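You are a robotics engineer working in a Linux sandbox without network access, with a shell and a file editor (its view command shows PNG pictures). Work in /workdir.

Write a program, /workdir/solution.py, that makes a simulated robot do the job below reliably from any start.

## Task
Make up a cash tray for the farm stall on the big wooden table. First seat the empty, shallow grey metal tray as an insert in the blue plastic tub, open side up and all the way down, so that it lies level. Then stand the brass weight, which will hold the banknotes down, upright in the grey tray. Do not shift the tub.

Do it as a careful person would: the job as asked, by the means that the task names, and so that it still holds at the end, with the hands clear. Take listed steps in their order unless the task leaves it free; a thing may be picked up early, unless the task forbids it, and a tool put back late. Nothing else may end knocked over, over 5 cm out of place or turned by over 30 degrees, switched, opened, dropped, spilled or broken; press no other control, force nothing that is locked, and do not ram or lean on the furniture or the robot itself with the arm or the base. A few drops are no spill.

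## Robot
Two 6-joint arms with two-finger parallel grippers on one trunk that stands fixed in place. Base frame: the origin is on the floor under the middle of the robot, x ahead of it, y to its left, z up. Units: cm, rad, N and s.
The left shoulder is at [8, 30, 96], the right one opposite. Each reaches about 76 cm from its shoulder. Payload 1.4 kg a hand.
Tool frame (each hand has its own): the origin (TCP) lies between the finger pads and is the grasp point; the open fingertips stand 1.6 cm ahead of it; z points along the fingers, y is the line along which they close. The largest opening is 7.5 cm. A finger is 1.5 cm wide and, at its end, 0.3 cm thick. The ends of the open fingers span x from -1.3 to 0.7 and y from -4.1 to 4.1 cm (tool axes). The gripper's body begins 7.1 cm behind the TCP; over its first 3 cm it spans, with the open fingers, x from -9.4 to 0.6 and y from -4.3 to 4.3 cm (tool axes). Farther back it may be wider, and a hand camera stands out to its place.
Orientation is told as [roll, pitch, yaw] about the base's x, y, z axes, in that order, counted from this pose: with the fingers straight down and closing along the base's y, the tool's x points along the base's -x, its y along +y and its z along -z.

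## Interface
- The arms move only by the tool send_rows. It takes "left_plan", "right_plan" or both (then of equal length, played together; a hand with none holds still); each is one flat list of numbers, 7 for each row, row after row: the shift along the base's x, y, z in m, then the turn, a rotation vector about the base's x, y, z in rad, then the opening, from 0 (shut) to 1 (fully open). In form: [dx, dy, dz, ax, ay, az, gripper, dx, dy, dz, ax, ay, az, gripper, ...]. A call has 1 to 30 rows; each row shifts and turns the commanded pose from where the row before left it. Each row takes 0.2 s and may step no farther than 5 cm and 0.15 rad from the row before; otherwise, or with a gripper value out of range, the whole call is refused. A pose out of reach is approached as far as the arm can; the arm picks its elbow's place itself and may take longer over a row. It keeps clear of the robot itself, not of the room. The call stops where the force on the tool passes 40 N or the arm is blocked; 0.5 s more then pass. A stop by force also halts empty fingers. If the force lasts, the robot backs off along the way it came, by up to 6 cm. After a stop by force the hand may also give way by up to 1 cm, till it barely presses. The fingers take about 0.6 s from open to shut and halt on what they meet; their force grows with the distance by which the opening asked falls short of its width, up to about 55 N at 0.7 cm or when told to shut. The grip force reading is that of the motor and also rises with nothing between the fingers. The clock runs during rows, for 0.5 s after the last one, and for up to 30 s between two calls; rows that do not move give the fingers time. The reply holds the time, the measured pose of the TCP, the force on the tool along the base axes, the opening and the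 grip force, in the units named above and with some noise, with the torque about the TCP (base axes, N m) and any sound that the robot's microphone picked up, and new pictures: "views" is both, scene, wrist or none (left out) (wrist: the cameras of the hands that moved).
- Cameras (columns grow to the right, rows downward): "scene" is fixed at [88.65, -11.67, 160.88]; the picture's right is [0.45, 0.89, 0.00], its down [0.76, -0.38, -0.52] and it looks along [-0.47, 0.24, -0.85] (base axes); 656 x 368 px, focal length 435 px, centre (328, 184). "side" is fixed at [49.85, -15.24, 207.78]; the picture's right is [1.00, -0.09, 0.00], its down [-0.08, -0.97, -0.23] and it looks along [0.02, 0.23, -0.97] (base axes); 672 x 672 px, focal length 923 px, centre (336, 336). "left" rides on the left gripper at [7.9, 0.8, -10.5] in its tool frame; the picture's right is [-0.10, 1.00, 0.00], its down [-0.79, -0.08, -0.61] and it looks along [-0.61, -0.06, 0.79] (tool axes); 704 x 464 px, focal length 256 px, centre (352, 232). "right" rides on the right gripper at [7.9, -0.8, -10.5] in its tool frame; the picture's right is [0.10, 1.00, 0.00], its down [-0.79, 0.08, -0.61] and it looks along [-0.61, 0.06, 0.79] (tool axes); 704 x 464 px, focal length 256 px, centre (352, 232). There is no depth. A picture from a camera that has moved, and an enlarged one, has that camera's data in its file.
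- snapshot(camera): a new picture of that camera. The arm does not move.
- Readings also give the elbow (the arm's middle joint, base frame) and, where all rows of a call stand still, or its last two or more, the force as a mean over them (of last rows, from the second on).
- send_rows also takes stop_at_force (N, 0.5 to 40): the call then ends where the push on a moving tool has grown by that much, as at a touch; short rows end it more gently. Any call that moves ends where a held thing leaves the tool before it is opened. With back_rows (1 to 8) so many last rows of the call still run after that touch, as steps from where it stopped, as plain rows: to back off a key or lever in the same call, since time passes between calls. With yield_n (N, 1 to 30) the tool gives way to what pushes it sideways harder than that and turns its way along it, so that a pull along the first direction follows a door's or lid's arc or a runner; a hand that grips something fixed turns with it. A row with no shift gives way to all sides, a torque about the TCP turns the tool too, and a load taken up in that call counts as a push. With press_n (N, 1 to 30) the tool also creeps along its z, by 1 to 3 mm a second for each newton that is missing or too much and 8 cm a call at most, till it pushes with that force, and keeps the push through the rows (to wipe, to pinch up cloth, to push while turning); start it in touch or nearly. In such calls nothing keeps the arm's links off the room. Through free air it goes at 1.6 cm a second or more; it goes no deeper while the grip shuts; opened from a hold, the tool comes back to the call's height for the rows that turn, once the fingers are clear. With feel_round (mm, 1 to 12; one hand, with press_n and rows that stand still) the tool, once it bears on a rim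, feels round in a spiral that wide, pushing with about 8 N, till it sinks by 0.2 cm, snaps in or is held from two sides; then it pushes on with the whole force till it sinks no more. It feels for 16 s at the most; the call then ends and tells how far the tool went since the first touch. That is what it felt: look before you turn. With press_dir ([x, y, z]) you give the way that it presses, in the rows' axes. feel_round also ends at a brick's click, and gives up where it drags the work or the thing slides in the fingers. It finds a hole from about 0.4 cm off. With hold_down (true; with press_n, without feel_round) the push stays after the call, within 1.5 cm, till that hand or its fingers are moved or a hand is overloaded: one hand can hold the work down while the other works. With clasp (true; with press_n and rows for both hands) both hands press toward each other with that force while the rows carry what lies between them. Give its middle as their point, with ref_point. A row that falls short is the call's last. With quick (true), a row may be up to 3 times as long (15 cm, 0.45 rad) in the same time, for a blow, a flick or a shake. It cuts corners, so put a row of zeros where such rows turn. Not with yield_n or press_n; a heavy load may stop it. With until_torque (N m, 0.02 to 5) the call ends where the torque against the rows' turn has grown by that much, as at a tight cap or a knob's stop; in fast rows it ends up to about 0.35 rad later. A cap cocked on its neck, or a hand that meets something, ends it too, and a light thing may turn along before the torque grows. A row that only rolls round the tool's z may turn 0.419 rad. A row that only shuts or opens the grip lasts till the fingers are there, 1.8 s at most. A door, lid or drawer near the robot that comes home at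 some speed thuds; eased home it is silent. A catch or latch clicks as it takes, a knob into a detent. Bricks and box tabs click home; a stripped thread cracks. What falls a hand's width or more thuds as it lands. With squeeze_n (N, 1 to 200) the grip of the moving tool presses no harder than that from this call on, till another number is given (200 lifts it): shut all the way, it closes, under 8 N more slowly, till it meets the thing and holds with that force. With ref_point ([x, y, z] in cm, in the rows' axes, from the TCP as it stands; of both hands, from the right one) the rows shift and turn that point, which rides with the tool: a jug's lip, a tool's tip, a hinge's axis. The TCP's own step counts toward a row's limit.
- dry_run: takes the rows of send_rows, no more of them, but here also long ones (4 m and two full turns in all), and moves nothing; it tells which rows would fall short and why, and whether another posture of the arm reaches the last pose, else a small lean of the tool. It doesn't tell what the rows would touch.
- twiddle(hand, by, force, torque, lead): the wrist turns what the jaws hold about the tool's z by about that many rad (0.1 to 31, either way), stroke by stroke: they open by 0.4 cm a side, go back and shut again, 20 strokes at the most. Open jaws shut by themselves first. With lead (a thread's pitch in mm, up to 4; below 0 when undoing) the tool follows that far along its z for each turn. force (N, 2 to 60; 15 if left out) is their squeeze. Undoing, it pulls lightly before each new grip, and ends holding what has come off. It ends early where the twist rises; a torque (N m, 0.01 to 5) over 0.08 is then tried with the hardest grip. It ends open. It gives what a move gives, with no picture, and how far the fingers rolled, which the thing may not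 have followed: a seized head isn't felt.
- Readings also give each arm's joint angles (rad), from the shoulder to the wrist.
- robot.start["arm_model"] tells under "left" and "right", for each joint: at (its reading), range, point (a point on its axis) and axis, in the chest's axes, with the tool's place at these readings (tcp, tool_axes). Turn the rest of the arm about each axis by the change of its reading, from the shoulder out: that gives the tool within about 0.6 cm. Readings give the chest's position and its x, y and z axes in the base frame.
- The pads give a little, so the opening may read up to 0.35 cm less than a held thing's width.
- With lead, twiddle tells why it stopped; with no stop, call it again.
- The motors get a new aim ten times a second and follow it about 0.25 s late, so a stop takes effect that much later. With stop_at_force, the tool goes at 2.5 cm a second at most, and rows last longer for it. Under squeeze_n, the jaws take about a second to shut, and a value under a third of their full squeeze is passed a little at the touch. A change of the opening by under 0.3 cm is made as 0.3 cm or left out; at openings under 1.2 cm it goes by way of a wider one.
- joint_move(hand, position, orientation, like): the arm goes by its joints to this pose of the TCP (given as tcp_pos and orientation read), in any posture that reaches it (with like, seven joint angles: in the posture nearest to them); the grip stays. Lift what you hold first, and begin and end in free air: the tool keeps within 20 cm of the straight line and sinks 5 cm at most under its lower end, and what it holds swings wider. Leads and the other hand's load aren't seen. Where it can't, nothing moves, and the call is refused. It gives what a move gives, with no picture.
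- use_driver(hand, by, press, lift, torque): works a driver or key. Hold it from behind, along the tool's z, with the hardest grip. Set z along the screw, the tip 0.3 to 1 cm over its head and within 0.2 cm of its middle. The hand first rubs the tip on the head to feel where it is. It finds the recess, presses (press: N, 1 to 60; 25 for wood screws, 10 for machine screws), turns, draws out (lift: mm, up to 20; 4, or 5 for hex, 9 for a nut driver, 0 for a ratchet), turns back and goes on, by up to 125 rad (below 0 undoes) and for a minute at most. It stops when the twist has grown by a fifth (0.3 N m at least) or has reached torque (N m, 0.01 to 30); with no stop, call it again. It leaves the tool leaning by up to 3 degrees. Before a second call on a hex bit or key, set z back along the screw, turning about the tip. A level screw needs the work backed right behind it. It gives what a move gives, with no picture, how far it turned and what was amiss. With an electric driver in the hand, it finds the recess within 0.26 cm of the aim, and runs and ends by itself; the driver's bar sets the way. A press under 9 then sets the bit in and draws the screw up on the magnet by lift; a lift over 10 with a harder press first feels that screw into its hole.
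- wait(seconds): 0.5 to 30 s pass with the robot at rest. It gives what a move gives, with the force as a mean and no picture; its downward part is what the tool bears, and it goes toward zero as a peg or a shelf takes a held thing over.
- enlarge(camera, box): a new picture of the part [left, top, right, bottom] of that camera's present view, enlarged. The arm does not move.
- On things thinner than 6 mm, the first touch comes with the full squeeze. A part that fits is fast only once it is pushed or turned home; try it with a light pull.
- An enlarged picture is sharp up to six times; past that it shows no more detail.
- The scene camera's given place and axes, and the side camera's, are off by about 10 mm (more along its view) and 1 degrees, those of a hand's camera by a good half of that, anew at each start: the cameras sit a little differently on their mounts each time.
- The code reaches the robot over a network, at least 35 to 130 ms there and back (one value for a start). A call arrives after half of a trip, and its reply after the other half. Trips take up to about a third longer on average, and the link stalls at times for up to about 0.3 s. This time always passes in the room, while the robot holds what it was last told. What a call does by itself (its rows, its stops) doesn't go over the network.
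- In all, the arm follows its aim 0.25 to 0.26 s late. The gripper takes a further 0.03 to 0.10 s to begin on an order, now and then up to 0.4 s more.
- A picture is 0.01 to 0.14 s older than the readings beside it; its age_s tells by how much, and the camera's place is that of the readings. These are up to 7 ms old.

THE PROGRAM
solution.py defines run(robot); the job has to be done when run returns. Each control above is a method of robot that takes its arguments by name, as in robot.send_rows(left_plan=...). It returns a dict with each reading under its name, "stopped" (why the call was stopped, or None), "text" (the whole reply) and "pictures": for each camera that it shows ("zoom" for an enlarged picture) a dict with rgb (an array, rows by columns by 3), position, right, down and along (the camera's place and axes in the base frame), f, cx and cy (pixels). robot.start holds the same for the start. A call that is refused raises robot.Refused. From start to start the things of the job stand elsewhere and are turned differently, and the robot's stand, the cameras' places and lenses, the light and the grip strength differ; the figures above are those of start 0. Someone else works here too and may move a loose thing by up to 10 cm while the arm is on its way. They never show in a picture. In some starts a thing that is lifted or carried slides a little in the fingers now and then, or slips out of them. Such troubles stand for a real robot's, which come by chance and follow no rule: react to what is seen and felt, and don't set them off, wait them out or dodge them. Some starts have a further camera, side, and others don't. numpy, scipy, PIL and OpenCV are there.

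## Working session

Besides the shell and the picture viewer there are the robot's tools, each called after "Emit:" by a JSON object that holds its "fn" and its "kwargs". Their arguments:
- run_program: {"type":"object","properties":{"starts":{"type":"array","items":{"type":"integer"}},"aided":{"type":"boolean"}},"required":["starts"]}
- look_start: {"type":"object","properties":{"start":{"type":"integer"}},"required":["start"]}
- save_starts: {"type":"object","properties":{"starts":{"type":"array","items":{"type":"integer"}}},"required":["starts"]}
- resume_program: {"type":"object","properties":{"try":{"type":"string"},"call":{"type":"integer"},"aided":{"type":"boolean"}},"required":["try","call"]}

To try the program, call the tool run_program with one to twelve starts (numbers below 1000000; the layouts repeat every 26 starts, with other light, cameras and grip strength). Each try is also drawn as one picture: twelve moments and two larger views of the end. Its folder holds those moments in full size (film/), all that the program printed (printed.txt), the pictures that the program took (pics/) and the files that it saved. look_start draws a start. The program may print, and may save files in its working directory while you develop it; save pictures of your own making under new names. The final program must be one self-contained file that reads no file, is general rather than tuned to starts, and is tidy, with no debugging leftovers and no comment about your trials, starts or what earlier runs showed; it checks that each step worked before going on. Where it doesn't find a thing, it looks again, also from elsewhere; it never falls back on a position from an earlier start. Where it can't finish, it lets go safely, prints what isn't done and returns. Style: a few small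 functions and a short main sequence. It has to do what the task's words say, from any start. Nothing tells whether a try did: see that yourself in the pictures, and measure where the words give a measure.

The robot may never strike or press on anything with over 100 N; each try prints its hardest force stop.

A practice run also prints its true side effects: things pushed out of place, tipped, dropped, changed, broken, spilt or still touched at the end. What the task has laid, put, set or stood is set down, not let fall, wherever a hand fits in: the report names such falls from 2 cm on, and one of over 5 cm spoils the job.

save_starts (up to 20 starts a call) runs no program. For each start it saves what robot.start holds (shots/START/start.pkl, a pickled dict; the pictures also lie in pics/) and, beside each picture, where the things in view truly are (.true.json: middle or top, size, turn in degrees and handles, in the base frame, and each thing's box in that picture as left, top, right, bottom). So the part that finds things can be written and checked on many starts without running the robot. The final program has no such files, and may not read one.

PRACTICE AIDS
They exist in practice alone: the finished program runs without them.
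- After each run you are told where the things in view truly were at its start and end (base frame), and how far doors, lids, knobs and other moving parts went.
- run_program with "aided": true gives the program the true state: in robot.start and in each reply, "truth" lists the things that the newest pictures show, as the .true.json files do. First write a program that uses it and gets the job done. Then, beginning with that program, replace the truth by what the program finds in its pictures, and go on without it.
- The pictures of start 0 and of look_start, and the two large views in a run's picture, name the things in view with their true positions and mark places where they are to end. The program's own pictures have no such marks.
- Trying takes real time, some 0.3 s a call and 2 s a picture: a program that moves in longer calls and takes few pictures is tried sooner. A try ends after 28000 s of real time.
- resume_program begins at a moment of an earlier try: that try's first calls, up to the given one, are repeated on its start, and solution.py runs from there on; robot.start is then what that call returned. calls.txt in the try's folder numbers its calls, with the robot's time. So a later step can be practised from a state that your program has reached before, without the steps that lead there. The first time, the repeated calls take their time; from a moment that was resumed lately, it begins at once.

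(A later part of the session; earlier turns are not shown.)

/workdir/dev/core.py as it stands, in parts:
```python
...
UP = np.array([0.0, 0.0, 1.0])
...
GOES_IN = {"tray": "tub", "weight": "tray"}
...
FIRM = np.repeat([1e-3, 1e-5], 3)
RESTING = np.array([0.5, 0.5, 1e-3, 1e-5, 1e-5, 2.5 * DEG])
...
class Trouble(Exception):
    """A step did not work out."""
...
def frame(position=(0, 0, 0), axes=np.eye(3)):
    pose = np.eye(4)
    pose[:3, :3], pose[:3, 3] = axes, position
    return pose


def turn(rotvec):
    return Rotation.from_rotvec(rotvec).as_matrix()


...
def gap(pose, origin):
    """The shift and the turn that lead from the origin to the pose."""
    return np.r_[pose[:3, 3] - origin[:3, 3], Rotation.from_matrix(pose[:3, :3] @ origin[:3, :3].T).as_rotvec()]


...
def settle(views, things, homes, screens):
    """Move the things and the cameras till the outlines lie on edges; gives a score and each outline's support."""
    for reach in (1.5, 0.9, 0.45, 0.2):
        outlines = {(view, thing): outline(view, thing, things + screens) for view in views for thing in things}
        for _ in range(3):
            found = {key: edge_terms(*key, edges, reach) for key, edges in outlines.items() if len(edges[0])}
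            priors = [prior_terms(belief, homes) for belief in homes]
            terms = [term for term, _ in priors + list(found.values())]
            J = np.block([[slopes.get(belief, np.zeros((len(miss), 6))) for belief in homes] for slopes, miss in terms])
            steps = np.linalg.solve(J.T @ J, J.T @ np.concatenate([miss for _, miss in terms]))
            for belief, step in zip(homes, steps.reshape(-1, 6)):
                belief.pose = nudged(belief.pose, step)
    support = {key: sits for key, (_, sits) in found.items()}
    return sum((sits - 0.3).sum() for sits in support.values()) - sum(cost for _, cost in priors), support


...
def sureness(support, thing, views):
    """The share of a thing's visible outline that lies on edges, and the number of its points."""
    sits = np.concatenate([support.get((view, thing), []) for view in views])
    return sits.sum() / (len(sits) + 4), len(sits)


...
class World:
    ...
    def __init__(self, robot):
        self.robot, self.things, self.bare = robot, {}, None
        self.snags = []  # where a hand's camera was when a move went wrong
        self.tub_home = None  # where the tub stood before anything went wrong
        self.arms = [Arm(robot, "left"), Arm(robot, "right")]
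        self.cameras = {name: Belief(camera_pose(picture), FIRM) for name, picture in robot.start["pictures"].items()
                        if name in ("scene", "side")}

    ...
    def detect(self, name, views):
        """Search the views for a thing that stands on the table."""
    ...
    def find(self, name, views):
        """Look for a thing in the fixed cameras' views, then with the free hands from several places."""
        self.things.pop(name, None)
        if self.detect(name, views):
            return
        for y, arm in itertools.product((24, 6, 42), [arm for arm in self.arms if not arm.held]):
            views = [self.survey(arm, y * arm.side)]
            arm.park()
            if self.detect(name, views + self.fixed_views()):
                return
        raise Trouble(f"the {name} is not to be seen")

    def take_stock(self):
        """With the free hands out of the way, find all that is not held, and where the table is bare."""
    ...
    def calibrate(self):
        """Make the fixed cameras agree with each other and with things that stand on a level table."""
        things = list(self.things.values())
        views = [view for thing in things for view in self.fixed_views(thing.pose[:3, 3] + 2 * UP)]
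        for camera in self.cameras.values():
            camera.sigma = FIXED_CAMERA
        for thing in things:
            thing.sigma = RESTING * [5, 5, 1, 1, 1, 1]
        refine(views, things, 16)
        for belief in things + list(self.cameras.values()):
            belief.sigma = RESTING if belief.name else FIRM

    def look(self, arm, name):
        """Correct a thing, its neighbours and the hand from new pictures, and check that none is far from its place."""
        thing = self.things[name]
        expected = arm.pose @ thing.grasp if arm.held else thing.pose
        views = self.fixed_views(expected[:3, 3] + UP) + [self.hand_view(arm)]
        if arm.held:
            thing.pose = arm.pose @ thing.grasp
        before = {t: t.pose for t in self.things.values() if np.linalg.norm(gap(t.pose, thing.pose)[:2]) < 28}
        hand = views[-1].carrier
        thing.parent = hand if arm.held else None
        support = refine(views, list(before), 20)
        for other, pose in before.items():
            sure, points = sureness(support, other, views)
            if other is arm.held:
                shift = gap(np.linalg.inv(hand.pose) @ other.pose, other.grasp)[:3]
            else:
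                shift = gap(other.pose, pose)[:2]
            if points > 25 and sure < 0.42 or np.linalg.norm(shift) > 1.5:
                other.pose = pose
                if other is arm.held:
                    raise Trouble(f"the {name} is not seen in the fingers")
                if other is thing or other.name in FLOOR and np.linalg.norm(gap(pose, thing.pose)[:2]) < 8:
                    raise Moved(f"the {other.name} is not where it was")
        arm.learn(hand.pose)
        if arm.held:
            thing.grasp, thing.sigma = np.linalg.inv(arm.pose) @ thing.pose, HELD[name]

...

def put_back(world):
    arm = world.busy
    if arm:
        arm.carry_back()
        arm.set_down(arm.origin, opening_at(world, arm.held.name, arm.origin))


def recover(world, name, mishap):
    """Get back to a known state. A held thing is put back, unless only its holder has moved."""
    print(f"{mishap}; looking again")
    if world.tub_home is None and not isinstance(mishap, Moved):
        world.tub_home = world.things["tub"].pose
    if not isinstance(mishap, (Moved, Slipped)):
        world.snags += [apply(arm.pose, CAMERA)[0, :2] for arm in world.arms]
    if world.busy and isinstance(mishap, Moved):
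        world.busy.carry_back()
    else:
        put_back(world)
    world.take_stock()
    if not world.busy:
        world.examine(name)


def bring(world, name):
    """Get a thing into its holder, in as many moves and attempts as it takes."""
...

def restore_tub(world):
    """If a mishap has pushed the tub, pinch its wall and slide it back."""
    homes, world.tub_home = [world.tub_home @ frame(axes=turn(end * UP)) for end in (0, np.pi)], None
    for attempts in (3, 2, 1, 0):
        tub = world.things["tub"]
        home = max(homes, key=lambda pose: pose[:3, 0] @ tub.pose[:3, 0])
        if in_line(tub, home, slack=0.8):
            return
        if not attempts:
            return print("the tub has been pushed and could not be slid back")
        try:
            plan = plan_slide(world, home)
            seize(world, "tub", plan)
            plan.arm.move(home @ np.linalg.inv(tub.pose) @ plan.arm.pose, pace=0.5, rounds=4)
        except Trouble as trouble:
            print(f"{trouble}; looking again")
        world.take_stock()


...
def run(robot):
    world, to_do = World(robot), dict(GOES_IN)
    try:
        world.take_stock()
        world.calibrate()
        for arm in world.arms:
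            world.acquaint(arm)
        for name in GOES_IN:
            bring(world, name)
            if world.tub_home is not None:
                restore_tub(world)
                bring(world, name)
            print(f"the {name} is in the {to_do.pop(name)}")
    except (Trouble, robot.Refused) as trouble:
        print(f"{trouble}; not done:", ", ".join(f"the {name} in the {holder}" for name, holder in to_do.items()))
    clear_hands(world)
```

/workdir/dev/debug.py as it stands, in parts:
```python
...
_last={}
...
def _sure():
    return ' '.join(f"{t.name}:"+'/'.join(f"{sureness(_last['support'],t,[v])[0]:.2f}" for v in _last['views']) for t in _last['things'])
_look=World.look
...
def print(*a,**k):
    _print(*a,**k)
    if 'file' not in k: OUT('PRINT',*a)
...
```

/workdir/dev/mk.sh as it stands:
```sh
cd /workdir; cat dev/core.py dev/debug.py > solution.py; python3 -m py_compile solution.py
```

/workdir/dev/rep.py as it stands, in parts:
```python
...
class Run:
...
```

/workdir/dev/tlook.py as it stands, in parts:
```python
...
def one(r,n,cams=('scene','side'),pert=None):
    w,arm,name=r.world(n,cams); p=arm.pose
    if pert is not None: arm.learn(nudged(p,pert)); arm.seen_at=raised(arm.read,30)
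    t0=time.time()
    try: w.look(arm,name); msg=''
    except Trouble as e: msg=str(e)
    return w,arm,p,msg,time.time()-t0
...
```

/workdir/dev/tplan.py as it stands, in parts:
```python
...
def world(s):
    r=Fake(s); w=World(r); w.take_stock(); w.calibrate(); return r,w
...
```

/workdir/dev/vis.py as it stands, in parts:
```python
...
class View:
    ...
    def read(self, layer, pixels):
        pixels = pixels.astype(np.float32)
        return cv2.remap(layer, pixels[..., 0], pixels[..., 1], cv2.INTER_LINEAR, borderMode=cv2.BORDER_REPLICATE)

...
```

```bash
cd /workdir; grep -vE "^   move" runs/018_start62/out.txt | cut -c1-190 | grep -vE "^      (grasp|tray|weight)" | sed -n 1,80p
```

```text
FIND call 3 tub [57.56 3.66 80.00] yaw 27.3 tilt 0.0 | err [-0.74 -0.44 0.00] yaw 0.3 T tilt None
FIND call 3 tray [55.68 17.01 80.00] yaw 31.8 tilt 0.0 | err [-0.72 -0.29 0.00] yaw -0.2 T tilt 0
FIND call 3 weight [52.37 -8.64 80.00] yaw 0.0 tilt 0.0 | err [-0.63 -0.24 -0.05] yaw 8.0 T tilt 0
EXAMINE call 5 tray [55.71 16.88 80.00] yaw 32.2 tilt 0.0 | err [-0.69 -0.42 0.00] yaw 0.2 T tilt 0 axis [0.00 0.00 1.00] cpu 1.2
PLAN tray call 5 left tcp [-7.3 0.0 2.2] r=46.7 yaw,lean,tilt=[-36 30 0] m=13.6 -> rest [0.7 0.0 0.4] tip 0 cpu 0.1
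 LOOK 0 call 11 t=163.0 cpu 2.1 left tub:0.82/0.88/0.66 tray:0.69/0.65/0.66 weight:0.75/0.00/0.08 hand+[0.27 0.80 0.02][-1.4 0.3 0.2] w=3.2
      tub [57.61 3.73 80.00] yaw 27.3 tilt 0.0 | err [-0.69 -0.37 -0.00] yaw 0.3 T tilt None
 LOOK 1 call 16 t=167.6 cpu 2.0 left tub:0.82/0.88/0.63 tray:0.71/0.67/0.61 weight:0.75/0.00/0.00 hand+[0.14 0.24 -0.02][0.3 -0.3 0.0] w=3.2
      tub [57.61 3.74 80.00] yaw 27.3 tilt 0.0 | err [-0.69 -0.36 -0.00] yaw 0.3 T tilt None
 LOOK 2 call 20 t=171.1 cpu 2.2 left tub:0.82/0.88/0.58 tray:0.71/0.68/0.59 weight:0.75/0.00/0.00 hand+[0.04 -0.01 0.01][0.3 -0.2 0.1] w=3.2
      tub [57.61 3.74 80.00] yaw 27.3 tilt 0.0 | err [-0.69 -0.36 -0.00] yaw 0.3 T tilt None
   grip 0 -> 0.25 drift [-0.07 -0.08 0.02][-0.4 0.2 -0.0] at z=82.17
 LOOK 3 call 32 t=181.6 cpu 2.5 left tub:0.82/0.86/0.68 tray:0.68/0.72/0.64 weight:0.72/0.00/0.18 hand+[-0.03 -0.12 -0.14][0.1 0.2 -0.4] w=0.25
      tub [58.54 3.20 80.00] yaw 22.6 tilt 0.0 | err [-0.76 -0.30 -0.00] yaw 0.6 T tilt None
 LOOK 4 call 38 t=187.6 cpu 2.1 left tub:0.83/0.90/0.60 tray:0.69/0.78/0.57 weight:0.71/0.00/0.37 hand+[0.11 -0.19 -0.05][0.3 0.1 0.2] w=0.25
      tub [58.62 3.12 80.00] yaw 21.9 tilt 0.0 | err [-0.78 -0.38 -0.00] yaw -0.1 T tilt None
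PLAN tray call 38 left tcp [-7.3 0.2 2.1] r=46.8 yaw,lean,tilt=[-37 29 0] m=10.5 -> rest [0.7 0.0 0.4] tip 0 cpu 0.1 r=54.8 yaw,lean,tilt=[-36 29 0] m=5.7
 LOOK 5 call 44 t=193.7 cpu 2.3 left tub:0.81/0.88/0.69 tray:0.69/0.67/0.68 weight:0.60/0.66/0.45 hand+[0.27 0.79 -0.18][1.6 1.0 0.1] w=0.25
      tub [58.64 3.11 80.00] yaw 22.0 tilt 0.0 | err [-0.76 -0.39 -0.00] yaw 0.0 T tilt None
 LOOK 6 call 49 t=198.4 cpu 2.7 left tub:0.83/0.88/0.68 tray:0.60/0.63/0.67 weight:0.61/0.69/0.38 hand+[0.05 0.12 -0.20][-0.0 0.1 0.0] w=0.25
      tub [58.64 3.11 80.00] yaw 22.0 tilt 0.0 | err [-0.76 -0.39 -0.00] yaw 0.0 T tilt None
 LOOK 7 call 55 t=204.1 cpu 2.5 left tub:0.83/0.88/0.55 tray:0.60/0.65/0.55 weight:0.59/0.71/0.39 hand+[0.09 0.03 0.09][-0.5 -0.5 -0.1] w=0.25
      tub [58.64 3.11 80.00] yaw 22.0 tilt 0.0 | err [-0.76 -0.39 -0.00] yaw 0.0 T tilt None
 LOOK 8 call 60 t=209.0 cpu 2.5 left tub:0.83/0.90/0.64 tray:0.52/0.73/0.63 weight:0.59/0.70/0.08 hand+[0.00 -0.02 0.29][-0.4 -0.2 -0.1] w=0.25
      tub [58.63 3.12 80.00] yaw 22.0 tilt 0.0 | err [-0.77 -0.38 -0.00] yaw 0.0 T tilt None
   grip 0.9 -> 0.9 drift [0.09 -0.01 -0.03][0.0 -0.4 0.3] at z=82.76
 LOOK 9 call 70 t=219.8 cpu 2.4 left tub:0.83/0.91/0.83 tray:0.78/0.66/0.69 weight:0.62/0.71/0.43 hand+[0.13 -0.05 -0.14][-0.2 -0.7 0.1] w=0.9
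      tub [58.64 3.13 80.00] yaw 21.9 tilt 0.0 | err [-0.76 -0.37 -0.00] yaw -0.1 T tilt None
PLAN tub call 70 left by [-1.55 3.22 0.00][0.0 0.0 1.8] tcp [-9.8 0.0 4.9] r=53.2 yaw,lean,tilt=[-33 25 12] m=7.5
 LOOK 10 call 77 t=225.8 cpu 2.5 left tub:0.83/0.92/0.73 tray:0.67/0.67/0.67 weight:0.60/0.71/0.57 hand+[0.31 0.18 -0.06][0.7 -0.5 -1.2] w=3.2
      tub [58.62 3.12 80.00] yaw 21.9 tilt 0.0 | err [-0.78 -0.38 -0.00] yaw -0.1 T tilt None
 LOOK 11 call 83 t=231.6 cpu 2.2 left tub:0.83/0.92/0.73 tray:0.67/0.67/0.50 weight:0.59/0.71/0.44 hand+[0.08 0.08 0.00][0.2 -0.5 -0.1] w=3.2
      tub [58.62 3.12 80.00] yaw 21.9 tilt 0.0 | err [-0.78 -0.38 -0.00] yaw -0.1 T tilt None
 LOOK 12 call 89 t=237.2 cpu 2.3 left tub:0.84/0.92/0.68 tray:0.74/0.67/0.51 weight:0.61/0.72/0.35 hand+[-0.00 -0.12 -0.03][0.0 -0.3 -0.3] w=3.2
      tub [58.64 3.13 80.00] yaw 21.9 tilt 0.0 | err [-0.76 -0.37 -0.00] yaw -0.1 T tilt None
   grip 0 -> 0.23 drift [0.01 0.03 -0.03][-0.1 0.1 0.0] at z=84.78
   grip 2.22 -> 2.22 drift [-0.21 0.25 -0.27][0.5 0.4 0.1] at z=84.59
FIND call 101 tub [57.02 5.72 80.00] yaw 22.7 tilt 0.0 | err [-0.78 -0.48 0.00] yaw -0.3 T tilt None
FIND call 101 tray [57.86 6.18 80.40] yaw 22.9 tilt 0.0 | err [-0.54 -0.22 0.00] yaw -0.1 T tilt 0
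FIND call 101 weight [52.34 -8.73 80.00] yaw 0.0 tilt 0.0 | err [-0.66 -0.33 -0.05] yaw 8.0 T tilt 0
TUB tub [57.02 5.72 80.00] yaw 22.7 tilt 0.0 | err [-0.78 -0.48 0.00] yaw -0.3 T tilt None {'name': 'blue tray', 'top': [57.8, 6.2, 80.4], 'size': [17.4, 11.4], 'yaw': 23.0}
PLAN weight call 101 right tcp [0.0 0.0 2.4] r=51.0 yaw,lean,tilt=[35 50 0] m=12.9 -> rest [-1.5 0.0 0.3] tip 0 cpu 0.2
 LOOK 13 call 106 t=262.3 cpu 1.8 right tub:0.84/0.84/0.76 tray:0.58/0.64/0.72 weight:0.62/0.00/0.73 hand+[-0.20 -0.34 0.18][-2.4 -0.8 -0.3] w=7.5
 LOOK 14 call 111 t=266.6 cpu 1.7 right tub:0.84/0.84/0.72 tray:0.58/0.66/0.00 weight:0.71/0.00/0.74 hand+[-0.21 -0.02 0.01][-0.0 -0.2 0.3] w=7.5
 LOOK 15 call 115 t=270.2 cpu 1.6 right tub:0.82/0.87/0.62 tray:0.60/0.65/0.00 weight:0.70/0.00/0.72 hand+[-0.06 -0.18 -0.11][-0.6 -0.3 -0.1] w=7.5
   grip 0 -> 4.22 drift [0.03 0.10 -0.02][-0.0 -0.1 -0.2] at z=82.35
 LOOK 16 call 128 t=282.1 cpu 1.7 right tub:0.82/0.87/0.75 tray:0.61/0.65/0.00 weight:0.63/0.00/0.66 hand+[0.03 -0.15 -0.03][-0.2 0.6 -0.1] w=4.22
 LOOK 17 call 134 t=287.3 cpu 2.1 right tub:0.84/0.87/0.71 tray:0.64/0.64/0.31 weight:0.60/0.00/0.65 hand+[-0.01 -0.07 0.01][0.2 -0.1 0.4] w=4.22
PLAN weight call 134 right tcp [-0.1 -0.1 2.3] r=50.9 yaw,lean,tilt=[36 50 -0] m=10.9 -> rest [-1.5 -0.0 0.3] tip 0 cpu 0.1 r=61.5 yaw,lean,tilt=[-12 50 -0] m=5.6
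 LOOK 18 call 139 t=293.1 cpu 2.1 right tub:0.83/0.90/0.82 tray:0.68/0.67/0.72 weight:0.55/0.00/0.66 hand+[-0.69 0.37 -0.08][2.1 -0.5 0.0] w=4.21
 LOOK 19 call 144 t=297.5 cpu 2.3 right tub:0.83/0.91/0.76 tray:0.71/0.63/0.71 weight:0.48/0.00/0.66 hand+[-0.05 0.13 -0.06][0.6 0.4 0.1] w=4.21
 LOOK 20 call 149 t=302.0 cpu 2.3 right tub:0.82/0.91/0.72 tray:0.71/0.67/0.69 weight:0.58/0.00/0.50 hand+[0.10 -0.11 -0.07][0.2 0.1 0.2] w=4.21
 LOOK 21 call 154 t=306.3 cpu 1.9 right tub:0.82/0.91/0.75 tray:0.72/0.69/0.00 weight:0.59/0.00/0.52 hand+[0.00 -0.14 -0.02][0.0 0.1 -0.1] w=4.21
   grip 5.8 -> 5.81 drift [0.00 0.02 0.01][0.0 -0.0 -0.1] at z=82.97
 LOOK 22 call 164 t=317.5 cpu 2.4 right tub:0.83/0.90/0.85 tray:0.71/0.61/0.61 weight:0.60/0.00/0.75 hand+[-0.15 -0.08 0.14][-0.2 -0.4 -0.5] w=5.81
PLAN tub call 164 left by [-2.01 3.04 0.00][0.0 0.0 -8.9] tcp [-9.8 0.0 4.9] r=50.5 yaw,lean,tilt=[-34 15 12] m=6.3
 LOOK 23 call 173 t=334.2 cpu 2.1 left tub:0.84/0.92/0.77 tray:0.64/0.64/0.72 weight:0.60/0.00/0.71 hand+[-0.14 -0.06 0.45][0.2 -0.1 -0.7] w=3.22
      tub [57.07 5.82 80.00] yaw 22.5 tilt 0.0 | err [-0.73 -0.38 -0.00] yaw -0.5 T tilt None
 LOOK 24 call 179 t=339.7 cpu 2.3 left tub:0.83/0.92/0.74 tray:0.61/0.65/0.63 weight:0.61/0.53/0.68 hand+[-0.03 0.19 0.01][0.1 0.2 -0.3] w=3.22
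      tub [57.07 5.81 80.00] yaw 22.6 tilt 0.0 | err [-0.73 -0.39 -0.00] yaw -0.4 T tilt None
 LOOK 25 call 185 t=345.4 cpu 2.5 left tub:0.84/0.92/0.57 tray:0.69/0.66/0.42 weight:0.63/0.72/0.67 hand+[0.18 0.13 0.05][0.1 -0.1 0.3] w=3.22
      tub [57.09 5.81 80.00] yaw 22.5 tilt 0.0 | err [-0.71 -0.39 -0.00] yaw -0.5 T tilt None
   grip 0 -> 0.24 drift [-0.03 -0.07 0.07][-0.2 0.1 0.2] at z=84.88
   grip 2.23 -> 2.23 drift [0.26 0.64 -0.11][0.3 0.1 1.1] at z=84.81
FIND call 198 tub [54.80 7.97 80.00] yaw 12.4 tilt 0.0 | err [-0.80 -0.53 0.00] yaw 0.4 T tilt None
FIND call 198 tray [55.61 8.44 80.40] yaw 12.9 tilt 0.0 | err [-0.59 -0.16 0.00] yaw -0.1 T tilt 0
FIND call 198 weight [54.39 8.24 80.75] yaw 0.2 tilt 0.0 | err [-0.51 -0.06 -0.10] yaw 55.2 T tilt 0
PLAN tub call 198 left by [0.29 0.88 0.00][0.0 0.0 1.3] tcp [-9.8 0.0 4.9] r=46.1 yaw,lean,tilt=[-46 10 12] m=9.5
 LOOK 26 call 203 t=371.8 cpu 2.7 left tub:0.86/0.84/0.78 tray:0.70/0.70/0.69 weight:0.64/0.72/0.72 hand+[0.01 -0.26 0.18][-1.2 0.3 -0.5] w=3.23
      tub [54.85 8.08 80.00] yaw 12.5 tilt 0.0 | err [-0.75 -0.42 -0.00] yaw 0.5 T tilt None
 LOOK 27 call 209 t=377.5 cpu 2.6 left tub:0.86/0.85/0.64 tray:0.68/0.74/0.73 weight:0.65/0.73/0.70 hand+[-0.02 0.12 0.01][-0.1 0.0 -0.4] w=3.23
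      tub [54.86 8.08 80.00] yaw 12.5 tilt 0.0 | err [-0.74 -0.42 -0.00] yaw 0.5 T tilt None
 LOOK 28 call 214 t=382.6 cpu 2.7 left tub:0.85/0.84/0.71 tray:0.70/0.74/0.54 weight:0.64/0.73/0.68 hand+[0.16 0.15 0.00][0.2 0.1 -0.1] w=3.23
      tub [54.84 8.08 80.00] yaw 12.5 tilt 0.0 | err [-0.76 -0.42 -0.00] yaw 0.5 T tilt None
   grip 0 -> 0.24 drift [-0.13 0.08 -0.17][0.4 0.2 0.1] at z=84.64
   grip 2.24 -> 2.24 drift [0.51 0.81 -0.07][0.3 -0.4 1.5] at z=84.59
FIND call 228 tub [54.91 8.24 80.00] yaw 13.2 tilt 0.0 | err [-0.79 -0.56 0.00] yaw 0.2 T tilt None
FIND call 228 tray [55.69 8.68 80.40] yaw 13.7 tilt 0.0 | err [-0.61 -0.22 0.00] yaw -0.3 T tilt 0
FIND call 228 weight [53.51 8.24 80.75] yaw -0.3 tilt 0.0 | err [-1.49 -0.26 -0.10] yaw 53.7 T tilt 0
TUB tub [54.91 8.24 80.00] yaw 13.2 tilt 0.0 | err [-0.79 -0.56 0.00] yaw 0.2 T tilt None {'name': 'blue tray', 'top': [55.7, 8.8, 80.4], 'size': [17.4, 11.4], 'yaw': 13.0}
```

View /workdir/runs/018_start62/film.png

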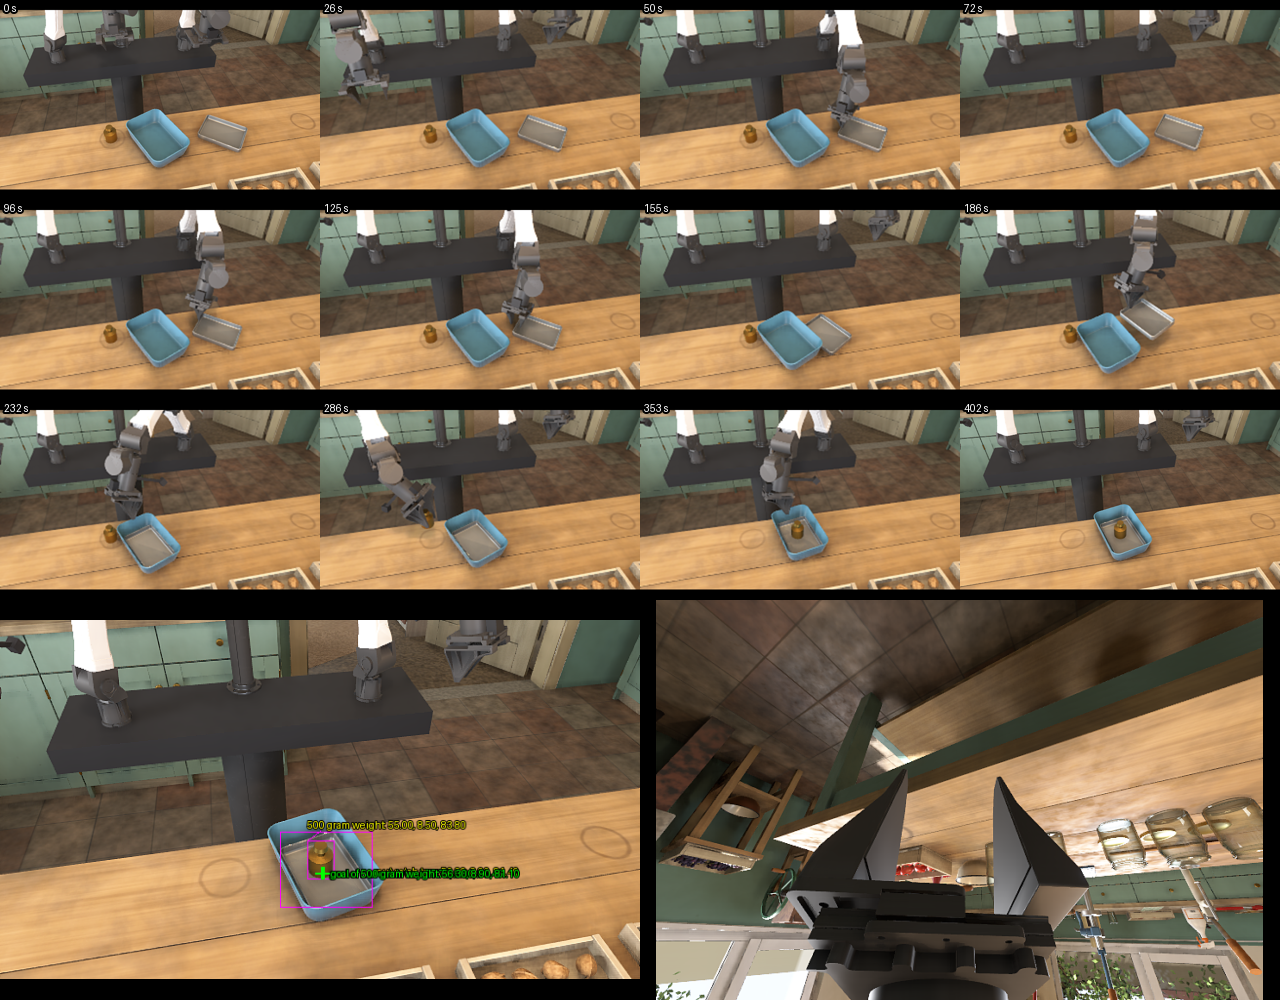

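```bash
cd /workdir; python3 - <<'E'
s=open('dev/core.py').read()
def rep(a,b,n=1):
    global s
    assert s.count(a)==n,(a,s.count(a))
    s=s.replace(a,b)
rep('''        self.tub_home = None  # where the tub stood before anything went wrong
''','''        self.tub_home = None  # where the tub is to stay
''')
rep('''            belief.sigma = RESTING if belief.name else FIRM
''','''            belief.sigma = RESTING if belief.name else FIRM
        self.tub_home = self.things["tub"].pose
''')
rep('''    if world.tub_home is None and not isinstance(mishap, Moved):
        world.tub_home = world.things["tub"].pose
''','')
rep('''        put_back(world)
    world.take_stock()
    if not world.busy:
''','''        put_back(world)
    before = world.things["tub"].pose
    world.take_stock()
    if isinstance(mishap, Moved) and np.linalg.norm(gap(world.things["tub"].pose, before)[:2]) > 1.5:
        world.tub_home = world.things["tub"].pose  # it stays where someone else has put it
    if not world.busy:
''')
rep('''    """If a mishap has pushed the tub, pinch its wall and slide it back."""
    homes, world.tub_home = [world.tub_home @ frame(axes=turn(end * UP)) for end in (0, np.pi)], None
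''','''    """If the tub has been knocked aside, pinch its wall and slide it back."""
    homes = [world.tub_home @ frame(axes=turn(end * UP)) for end in (0, np.pi)]
''')
rep('''            if world.tub_home is not None:
                restore_tub(world)
                bring(world, name)
''','''            restore_tub(world)
            bring(world, name)
''')
open('dev/core.py','w').write(s)
E
sed -n '/^def recover/,$p' dev/core.py
```

```text
def recover(world, name, mishap):
    """Get back to a known state. A held thing is put back, unless only its holder has moved."""
    print(f"{mishap}; looking again")
    if not isinstance(mishap, (Moved, Slipped)):
        world.snags += [apply(arm.pose, CAMERA)[0, :2] for arm in world.arms]
    if world.busy and isinstance(mishap, Moved):
        world.busy.carry_back()
    else:
        put_back(world)
    before = world.things["tub"].pose
    world.take_stock()
    if isinstance(mishap, Moved) and np.linalg.norm(gap(world.things["tub"].pose, before)[:2]) > 1.5:
        world.tub_home = world.things["tub"].pose  # it stays where someone else has put it
    if not world.busy:
        world.examine(name)


def bring(world, name):
    """Get a thing into its holder, in as many moves and attempts as it takes."""
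    mishap, owed = None, 0  # a thing that falls into its place is owed some attempts to set it down properly
    for _ in range(16):
        try:
            if mishap:
                recover(world, name, mishap)
            if not world.busy:
                if world.in_place(name) and owed <= 0:
                    return
                pick(world, name, plan_move(world, name))
            put(world, name, plan_move(world, name))
            mishap, owed = None, 0
        except Trouble as trouble:
            mishap, owed = trouble, 3 if isinstance(trouble, Slipped) else owed - 1
    raise Trouble(f"the {name} could not be set in the {GOES_IN[name]} ({mishap})")


def restore_tub(world):
    """If the tub has been knocked aside, pinch its wall and slide it back."""
    homes = [world.tub_home @ frame(axes=turn(end * UP)) for end in (0, np.pi)]
    for attempts in (3, 2, 1, 0):
        tub = world.things["tub"]
        home = max(homes, key=lambda pose: pose[:3, 0] @ tub.pose[:3, 0])
        if in_line(tub, home, slack=0.8):
            return
        if not attempts:
            return print("the tub has been pushed and could not be slid back")
        try:
            plan = plan_slide(world, home)
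            seize(world, "tub", plan)
            plan.arm.move(home @ np.linalg.inv(tub.pose) @ plan.arm.pose, pace=0.5, rounds=4)
        except Trouble as trouble:
            print(f"{trouble}; looking again")
        world.take_stock()


def clear_hands(world):
    for step in [partial(put_back, world)] + [arm.park for arm in world.arms]:
        try:
            step()
        except (Trouble, world.robot.Refused) as trouble:
            print(f"while clearing the hands: {trouble}")


def run(robot):
    world, to_do = World(robot), dict(GOES_IN)
    try:
        world.take_stock()
        world.calibrate()
        for arm in world.arms:
            world.acquaint(arm)
        for name in GOES_IN:
            bring(world, name)
            restore_tub(world)
            bring(world, name)
            print(f"the {name} is in the {to_do.pop(name)}")
    except (Trouble, robot.Refused) as trouble:
        print(f"{trouble}; not done:", ", ".join(f"the {name} in the {holder}" for name, holder in to_do.items()))
    clear_hands(world)
```

```bash
cd /workdir; python3 - <<'E'
s=open('dev/core.py').read()
def rep(a,b,n=1):
    global s
    assert s.count(a)==n,(a,s.count(a))
    s=s.replace(a,b)
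rep('''        self.things.pop(name, None)
        if self.detect(name, views):
''','''        known, self.things = self.things, {key: thing for key, thing in self.things.items() if key != name}
        if self.detect(name, views):
''')
rep('''        raise Trouble(f"the {name} is not to be seen")
''','''        self.things = known
        raise Trouble(f"the {name} is not to be seen")
''')
rep('''    for attempts in (3, 2, 1, 0):
''','''    for _ in range(3):
''')
rep('''        if not attempts:
            return print("the tub has been pushed and could not be slid back")
''','')
rep('''            print(f"{trouble}; looking again")
        world.take_stock()
''','''            print(f"{trouble}; looking again")
        world.take_stock()
    print("the tub was knocked aside and may not be quite back in its place")
''')
rep('''            restore_tub(world)
            bring(world, name)
''','''            restore_tub(world)
            bring(world, name)  # in case sliding the tub has upset it
''')
open('dev/core.py','w').write(s)
d=open('dev/debug.py').read()
d=d.replace('''for v in _last['views']) for t in _last['things'])''','''for v in _last['views'])+f"={sureness(_last['support'],t,_last['views'])[0]:.2f}" for t in _last['things'])''')
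open('dev/debug.py','w').write(d)
E
cat dev/rep.py; cat dev/tlook.py; grep -B3 "is not where" runs/01[1-5]*/out.txt | grep -E "LOOK|PRINT" | sed 's/runs.//; s/out.txt.//' | cut -c1-170
```

```text
from data import *
def unpack(r):
    r=dict(r)
    if r.get('pictures'): r['pictures']={k:dict(p,rgb=cv2.imdecode(p['rgb'],1)) for k,p in r['pictures'].items()}
    return r
class Run:
        st,s.log,s.looks=pickle.load(open(path+'/log.pkl','rb')); s.start=unpack(st); s.i=0
    def __getattr__(s,k):
        if k not in('snapshot','enlarge'): raise AttributeError(k)
        def f(**kw):
            while s.log[s.i][0]!=k or s.log[s.i][1]['camera']!=kw['camera']: s.i+=1
            s.i+=1; return unpack(s.log[s.i-1][2])
        return f
    def world(s,n,cams=('scene','side')):
        s.i,st,arm,name,a,k=s.looks[n]; w=World(s)
        const=lambda nm,g,held:HELD[nm] if held else RESTING if g[2]<0.1 else LOOSE
        for nm,d in st['things'].items():
            t=w.things[nm]=Belief(d['pose'],const(nm,d['sigma'],nm in[x['held'] for x in st['arms']]),nm); t.grasp=d['grasp']
        w.cameras={nm:Belief(p,FIRM) for nm,p in st['cams'].items() if nm in cams}
        for A,d in zip(w.arms,st['arms']):
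            A.__dict__.update({k:v for k,v in d.items() if k!='sigma'}); A.seen_at=d.get('seen_at',raised(A.read,30)); A.held=w.things.get(d['held'])
        return w,w.arms[arm=='right'],name
    def hand(s,n):
        i,st,arm,*_=s.looks[n]
        while s.log[i][1].get('camera')!=arm: i+=1
        r=unpack(s.log[i][2]); return r['pictures'][arm],r.get('truth')
from rep import *
import core
_r=core.refine; last={}
def rf(v,t,n):
    s=_r(v,t,n); last.update(v=v,t=t,s=s); return s
core.refine=rf
def one(r,n,cams=('scene','side'),pert=None):
    w,arm,name=r.world(n,cams); p=arm.pose
    if pert is not None: arm.learn(nudged(p,pert)); arm.seen_at=raised(arm.read,30)
    t0=time.time()
    try: w.look(arm,name); msg=''
    except Trouble as e: msg=str(e)
    return w,arm,p,msg,time.time()-t0
if __name__=='__main__':
    r=Run(sys.argv[1])
    for n in map(int,sys.argv[2:]):
        w,arm,p,msg,dt=one(r,n); g=gap(arm.pose,p)
        print(n,g[:3].round(2),(g[3:]/DEG).round(1),{t.name:[round(float(sureness(last['s'],t,[v])[0]),2) for v in last['v']] for t in last['t']},msg,round(dt,1))
011_start28/ LOOK 1 call 33 t=39.3 cpu 1.1 left tray:0.81/0.75/0.73 hand+[0.06 0.06 -0.03][-0.1 -0.0 0.1] w=3.16
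011_start28/PRINT the tray is not where it was; looking again
011_start30/ LOOK 1 call 33 t=41.1 cpu 1.0 left tray:0.01/0.00/0.21 hand+[0.03 0.08 0.04][-0.2 -0.1 -0.2] w=3.2
011_start30/PRINT the tray is not where it was; looking again
011_start30/PRINT the tub is not where it was; looking again
011_start31/ LOOK 11 call 100 t=109.2 cpu 2.3 right tub:0.89/0.74/0.83 tray:0.75/0.53/0.32 weight:0.14/0.00/0.02 hand+[-0.07 0.00 -0.03][0.0 0.1 0.0] w=7.5
011_start31/PRINT the weight is not where it was; looking again
011_start34/ LOOK 0 call 29 t=37.8 cpu 2.3 left tub:0.83/0.85/0.73 tray:0.78/0.38/0.68 hand+[0.01 0.02 -0.05][0.0 0.0 0.0] w=3.16
011_start34/PRINT the tray is not where it was; looking again
011_start35/ LOOK 1 call 33 t=42.7 cpu 1.8 left tub:0.85/0.00/0.67 tray:0.29/0.00/0.30 hand+[0.07 -0.01 0.02][-0.1 0.1 0.0] w=3.25
011_start35/PRINT the tray is not where it was; looking again
011_start36/ LOOK 19 call 180 t=217.9 cpu 2.4 left tub:0.82/0.88/0.78 tray:0.64/0.54/0.69 weight:0.26/0.27/0.30 hand+[0.10 0.01 0.03][-0.0 -0.0 0.0] w=7.5
011_start36/PRINT the weight is not where it was; looking again
011_start36/ LOOK 20 call 191 t=237.5 cpu 2.4 left tub:0.82/0.89/0.78 tray:0.64/0.56/0.68 weight:0.26/0.19/0.26 hand+[0.08 -0.02 0.00][-0.0 -0.0 0.0] w=7.5
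011_start36/PRINT the weight is not where it was; looking again
011_start36/ LOOK 21 call 202 t=257.1 cpu 2.5 left tub:0.82/0.88/0.77 tray:0.63/0.53/0.71 weight:0.28/0.32/0.30 hand+[0.09 -0.01 -0.03][-0.0 0.0 0.0] w=7.5
011_start36/PRINT the weight is not where it was; looking again
011_start36/ LOOK 22 call 213 t=277.1 cpu 2.5 left tub:0.82/0.89/0.75 tray:0.64/0.56/0.69 weight:0.24/0.21/0.26 hand+[0.00 -0.06 -0.10][0.1 0.0 -0.1] w=7.5
011_start36/PRINT the weight is not where it was; looking again
011_start36/ LOOK 23 call 224 t=296.8 cpu 2.6 left tub:0.82/0.89/0.76 tray:0.64/0.56/0.69 weight:0.25/0.20/0.28 hand+[0.08 -0.00 -0.05][0.0 0.1 0.1] w=7.5
011_start36/PRINT the weight is not where it was; looking again
011_start36/ LOOK 24 call 235 t=316.6 cpu 2.3 left tub:0.82/0.89/0.75 tray:0.64/0.56/0.70 weight:0.25/0.13/0.28 hand+[0.05 -0.01 -0.03][-0.0 0.0 0.1] w=7.5
011_start36/PRINT the weight is not where it was; looking again
011_start36/ LOOK 25 call 246 t=336.3 cpu 2.5 left tub:0.82/0.89/0.79 tray:0.64/0.56/0.69 weight:0.26/0.22/0.26 hand+[0.15 0.04 -0.02][0.0 -0.0 0.2] w=7.5
011_start36/PRINT the weight is not where it was; looking again
011_start36/ LOOK 26 call 256 t=355.2 cpu 2.5 left tub:0.81/0.88/0.77 tray:0.64/0.53/0.71 weight:0.24/0.24/0.28 hand+[0.06 -0.03 -0.00][0.0 0.1 0.0] w=7.5
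011_start36/PRINT the weight is not where it was; looking again
011_start36/ LOOK 27 call 267 t=375.3 cpu 2.5 left tub:0.82/0.89/0.74 tray:0.64/0.56/0.68 weight:0.25/0.19/0.28 hand+[0.09 0.01 -0.00][0.0 0.0 0.1] w=7.5
011_start36/PRINT the weight is not where it was; looking again
011_start36/ LOOK 28 call 278 t=395.0 cpu 2.4 left tub:0.82/0.88/0.77 tray:0.64/0.53/0.71 weight:0.25/0.26/0.26 hand+[0.09 -0.01 -0.01][-0.0 -0.0 -0.0] w=7.5
011_start36/PRINT not done: the weight could not be set in the tray (the weight is not where it was)
011_start37/ LOOK 10 call 96 t=110.8 cpu 2.6 right tub:0.84/0.55/0.71 tray:0.76/0.68/0.70 hand+[-0.12 0.10 -0.03][-0.0 -0.0 0.1] w=3.23
011_start37/PRINT the tray is not where it was; looking again
012_start36/ LOOK 3 call 50 t=267.7 cpu 2.7 left tub:0.82/0.90/0.77 tray:0.74/0.53/0.69 weight:0.09/0.00/0.14 hand+[0.06 -0.02 -0.03][0.0 0.0 0.1] w=7.5
012_start36/PRINT the weight is not where it was; looking again
013_start52/ LOOK 0 call 30 t=38.1 cpu 2.3 left tub:0.77/0.87/0.74 tray:0.27/0.22/0.38 hand+[0.01 0.04 0.06][0.0 -0.1 0.1] w=3.22
013_start52/PRINT the tray is not where it was; looking again
013_start53/ LOOK 0 call 25 t=34.4 cpu 0.7 left tray:0.23/0.13 hand+[0.03 0.01 -0.05][0.0 -0.0 0.0] w=3.25
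013_start53/PRINT the tray is not where it was; looking again
013_start55/ LOOK 0 call 24 t=38.3 cpu 0.9 left tray:0.09/0.34 hand+[-0.03 -0.07 0.04][-0.1 0.1 -0.0] w=3.17
013_start55/PRINT the tray is not where it was; looking again
014_start27/ LOOK 0 call 30 t=34.8 cpu 0.9 left tray:0.10/0.00/0.29 hand+[-0.03 -0.01 0.03][-0.0 0.0 -0.1] w=3.17
014_start27/PRINT the tray is not where it was; looking again
014_start31/ LOOK 0 call 30 t=34.8 cpu 1.0 left tray:0.53/0.61/0.74 hand+[-0.03 -0.03 -0.09][-0.1 0.2 0.0] w=3.25
014_start31/PRINT the tray is not where it was; looking again
014_start31/ LOOK 6 call 93 t=100.4 cpu 2.8 left tub:0.64/0.80/0.55 tray:0.22/0.07/0.14 weight:0.00/0.00/0.00 hand+[0.05 -0.02 0.01][0.0 0.0 -0.0] w=0.94
014_start31/PRINT the tray is not where it was; looking again
014_start31/ LOOK 7 call 106 t=118.5 cpu 2.7 left tub:0.64/0.80/0.55 tray:0.19/0.09/0.17 weight:0.00/0.00/0.00 hand+[0.05 0.03 -0.00][-0.0 0.0 0.0] w=0.94
014_start31/PRINT the tray is not where it was; looking again
014_start31/ LOOK 8 call 118 t=135.7 cpu 2.8 left tub:0.64/0.80/0.53 tray:0.23/0.07/0.14 weight:0.00/0.00/0.00 hand+[0.01 0.01 0.01][0.0 -0.0 -0.0] w=0.94
014_start31/PRINT the tray is not where it was; looking again
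014_start31/ LOOK 9 call 131 t=153.7 cpu 2.7 left tub:0.64/0.81/0.63 tray:0.21/0.10/0.06 weight:0.00/0.00/0.00 hand+[0.02 -0.00 0.05][0.0 -0.0 -0.1] w=0.94
014_start31/PRINT the tray is not where it was; looking again
014_start31/ LOOK 10 call 144 t=171.9 cpu 2.9 left tub:0.65/0.81/0.58 tray:0.16/0.15/0.14 weight:0.00/0.00/0.00 hand+[0.03 0.02 0.02][-0.0 -0.0 0.0] w=0.94
014_start31/PRINT the tray is not where it was; looking again
014_start31/ LOOK 11 call 157 t=190.2 cpu 2.6 left tub:0.64/0.81/0.55 tray:0.18/0.10/0.14 weight:0.00/0.00/0.00 hand+[0.02 0.01 0.03][0.0 0.1 -0.0] w=0.94
014_start31/PRINT the tray is not where it was; looking again
014_start31/ LOOK 12 call 170 t=208.5 cpu 2.4 left tub:0.64/0.81/0.56 tray:0.18/0.09/0.10 weight:0.00/0.00/0.00 hand+[0.03 0.01 0.03][0.1 0.1 0.1] w=0.94
014_start31/PRINT the tray is not where it was; looking again
014_start31/ LOOK 13 call 183 t=225.4 cpu 2.2 left tub:0.65/0.80/0.53 tray:0.20/0.08/0.17 weight:0.00/0.00/0.00 hand+[0.05 0.00 0.01][-0.0 0.1 -0.1] w=0.94
014_start31/PRINT the tray is not where it was; looking again
014_start31/ LOOK 14 call 196 t=242.4 cpu 2.1 left tub:0.64/0.81/0.59 tray:0.17/0.14/0.05 weight:0.00/0.00/0.00 hand+[0.05 0.01 -0.01][-0.0 0.1 -0.1] w=0.94
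014_start31/PRINT the tray is not where it was; looking again
014_start31/ LOOK 15 call 209 t=259.3 cpu 2.3 left tub:0.65/0.80/0.54 tray:0.20/0.08/0.19 weight:0.00/0.00/0.00 hand+[0.04 0.03 0.03][-0.0 -0.0 -0.0] w=0.94
014_start31/PRINT the tray could not be set in the tub (the tray is not where it was); not done: the tray in the tub, the weight in the tray
014_start33/ LOOK 0 call 28 t=33.7 cpu 1.5 left tub:0.80/0.66/0.72 tray:0.14/0.04/0.19 hand+[0.07 -0.04 -0.00][-0.0 -0.1 0.0] w=3.2
014_start33/PRINT the tray is not where it was; looking again
015_start38/ LOOK 0 call 27 t=41.8 cpu 1.0 left tray:0.61/0.79/0.78 hand+[0.01 0.06 -0.01][-0.0 -0.0 0.0] w=3.2
015_start38/PRINT the tray is not where it was; looking again
015_start56/ LOOK 0 call 38 t=45.6 cpu 1.2 left tray:0.01/0.01/0.23 hand+[0.00 0.02 0.00][-0.0 -0.1 0.0] w=3.24
015_start56/PRINT the tray is not where it was; looking again
015_start57/ LOOK 11 call 100 t=111.7 cpu 2.1 right tub:0.85/0.75/0.87 tray:0.76/0.51/0.49 weight:0.01/0.00/0.02 hand+[0.05 -0.07 -0.03][-0.1 -0.2 -0.1] w=7.49
015_start57/PRINT the weight is not where it was; looking again
015_start59/ LOOK 0 call 29 t=36.9 cpu 2.2 left tub:0.91/0.75/0.76 tray:0.16/0.21/0.27 hand+[0.03 -0.02 0.03][0.1 -0.1 -0.0] w=3.22
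015_start59/PRINT the tray is not where it was; looking again
015_start60/ LOOK 0 call 28 t=35.4 cpu 2.1 left tub:0.87/0.85/0.70 tray:0.75/0.73/0.71 hand+[0.01 0.02 -0.07][-0.1 -0.1 0.0] w=3.22
015_start60/PRINT the tray is not where it was; looking again
015_start78/ LOOK 0 call 28 t=38.1 cpu 2.5 left tub:0.79/0.87/0.67 tray:0.21/0.22/0.23 hand+[0.04 0.06 -0.00][0.1 0.0 -0.0] w=3.16
015_start78/PRINT the tray is not where it was; looking again
015_start80/ LOOK 0 call 28 t=42.5 cpu 1.2 left tray:0.14/0.04/0.39 hand+[0.06 -0.02 -0.03][0.0 0.0 0.0] w=3.19
015_start80/PRINT the tray is not where it was; looking again
```

```bash
cd /workdir; python3 - <<'E'
s=open('dev/core.py').read()
a='''            if points > 25 and sure < 0.42 or np.linalg.norm(shift) > 1.5:'''
b='''            if points > 25 and sure < (0.42 if other is thing else 0.32) or np.linalg.norm(shift) > 1.5:'''
assert a in s
open('dev/core.py','w').write(s.replace(a,b))
E
cat > dev/tsure.py <<'E'
from tlook import *
for p in sorted(sum([glob.glob(a) for a in sys.argv[1:]],[])):
    r=Run(p); lows={}
    for n in range(len(r.looks)):
        try: w,arm,_,msg,dt=one(r,n,('scene',))
        except Exception as e: print('   exc',n,repr(e)[:80]); continue
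        name=r.looks[n][3]
        if msg: print('   ',p[5:],n,msg,{t.name:round(float(sureness(last['s'],t,last['v'])[0]),2) for t in last['t']}); continue
        for t in last['t']:
            if t.name==name or t.name==GOES_IN[name]: lows.setdefault(name[0]+':'+t.name,[]).append(sureness(last['s'],t,last['v'])[0])
    print(p[5:],{k:round(float(min(v)),2) for k,v in lows.items()},flush=True)
E
export OMP_NUM_THREADS=1; nohup python3 dev/tsure.py 'runs/015*' 'runs/013*' > /tmp/sure.txt 2>&1 &
cat dev/core.py dev/debug.py dev/extra.py > solution.py; python3 -m py_compile solution.py
```

```text
(no output)
```

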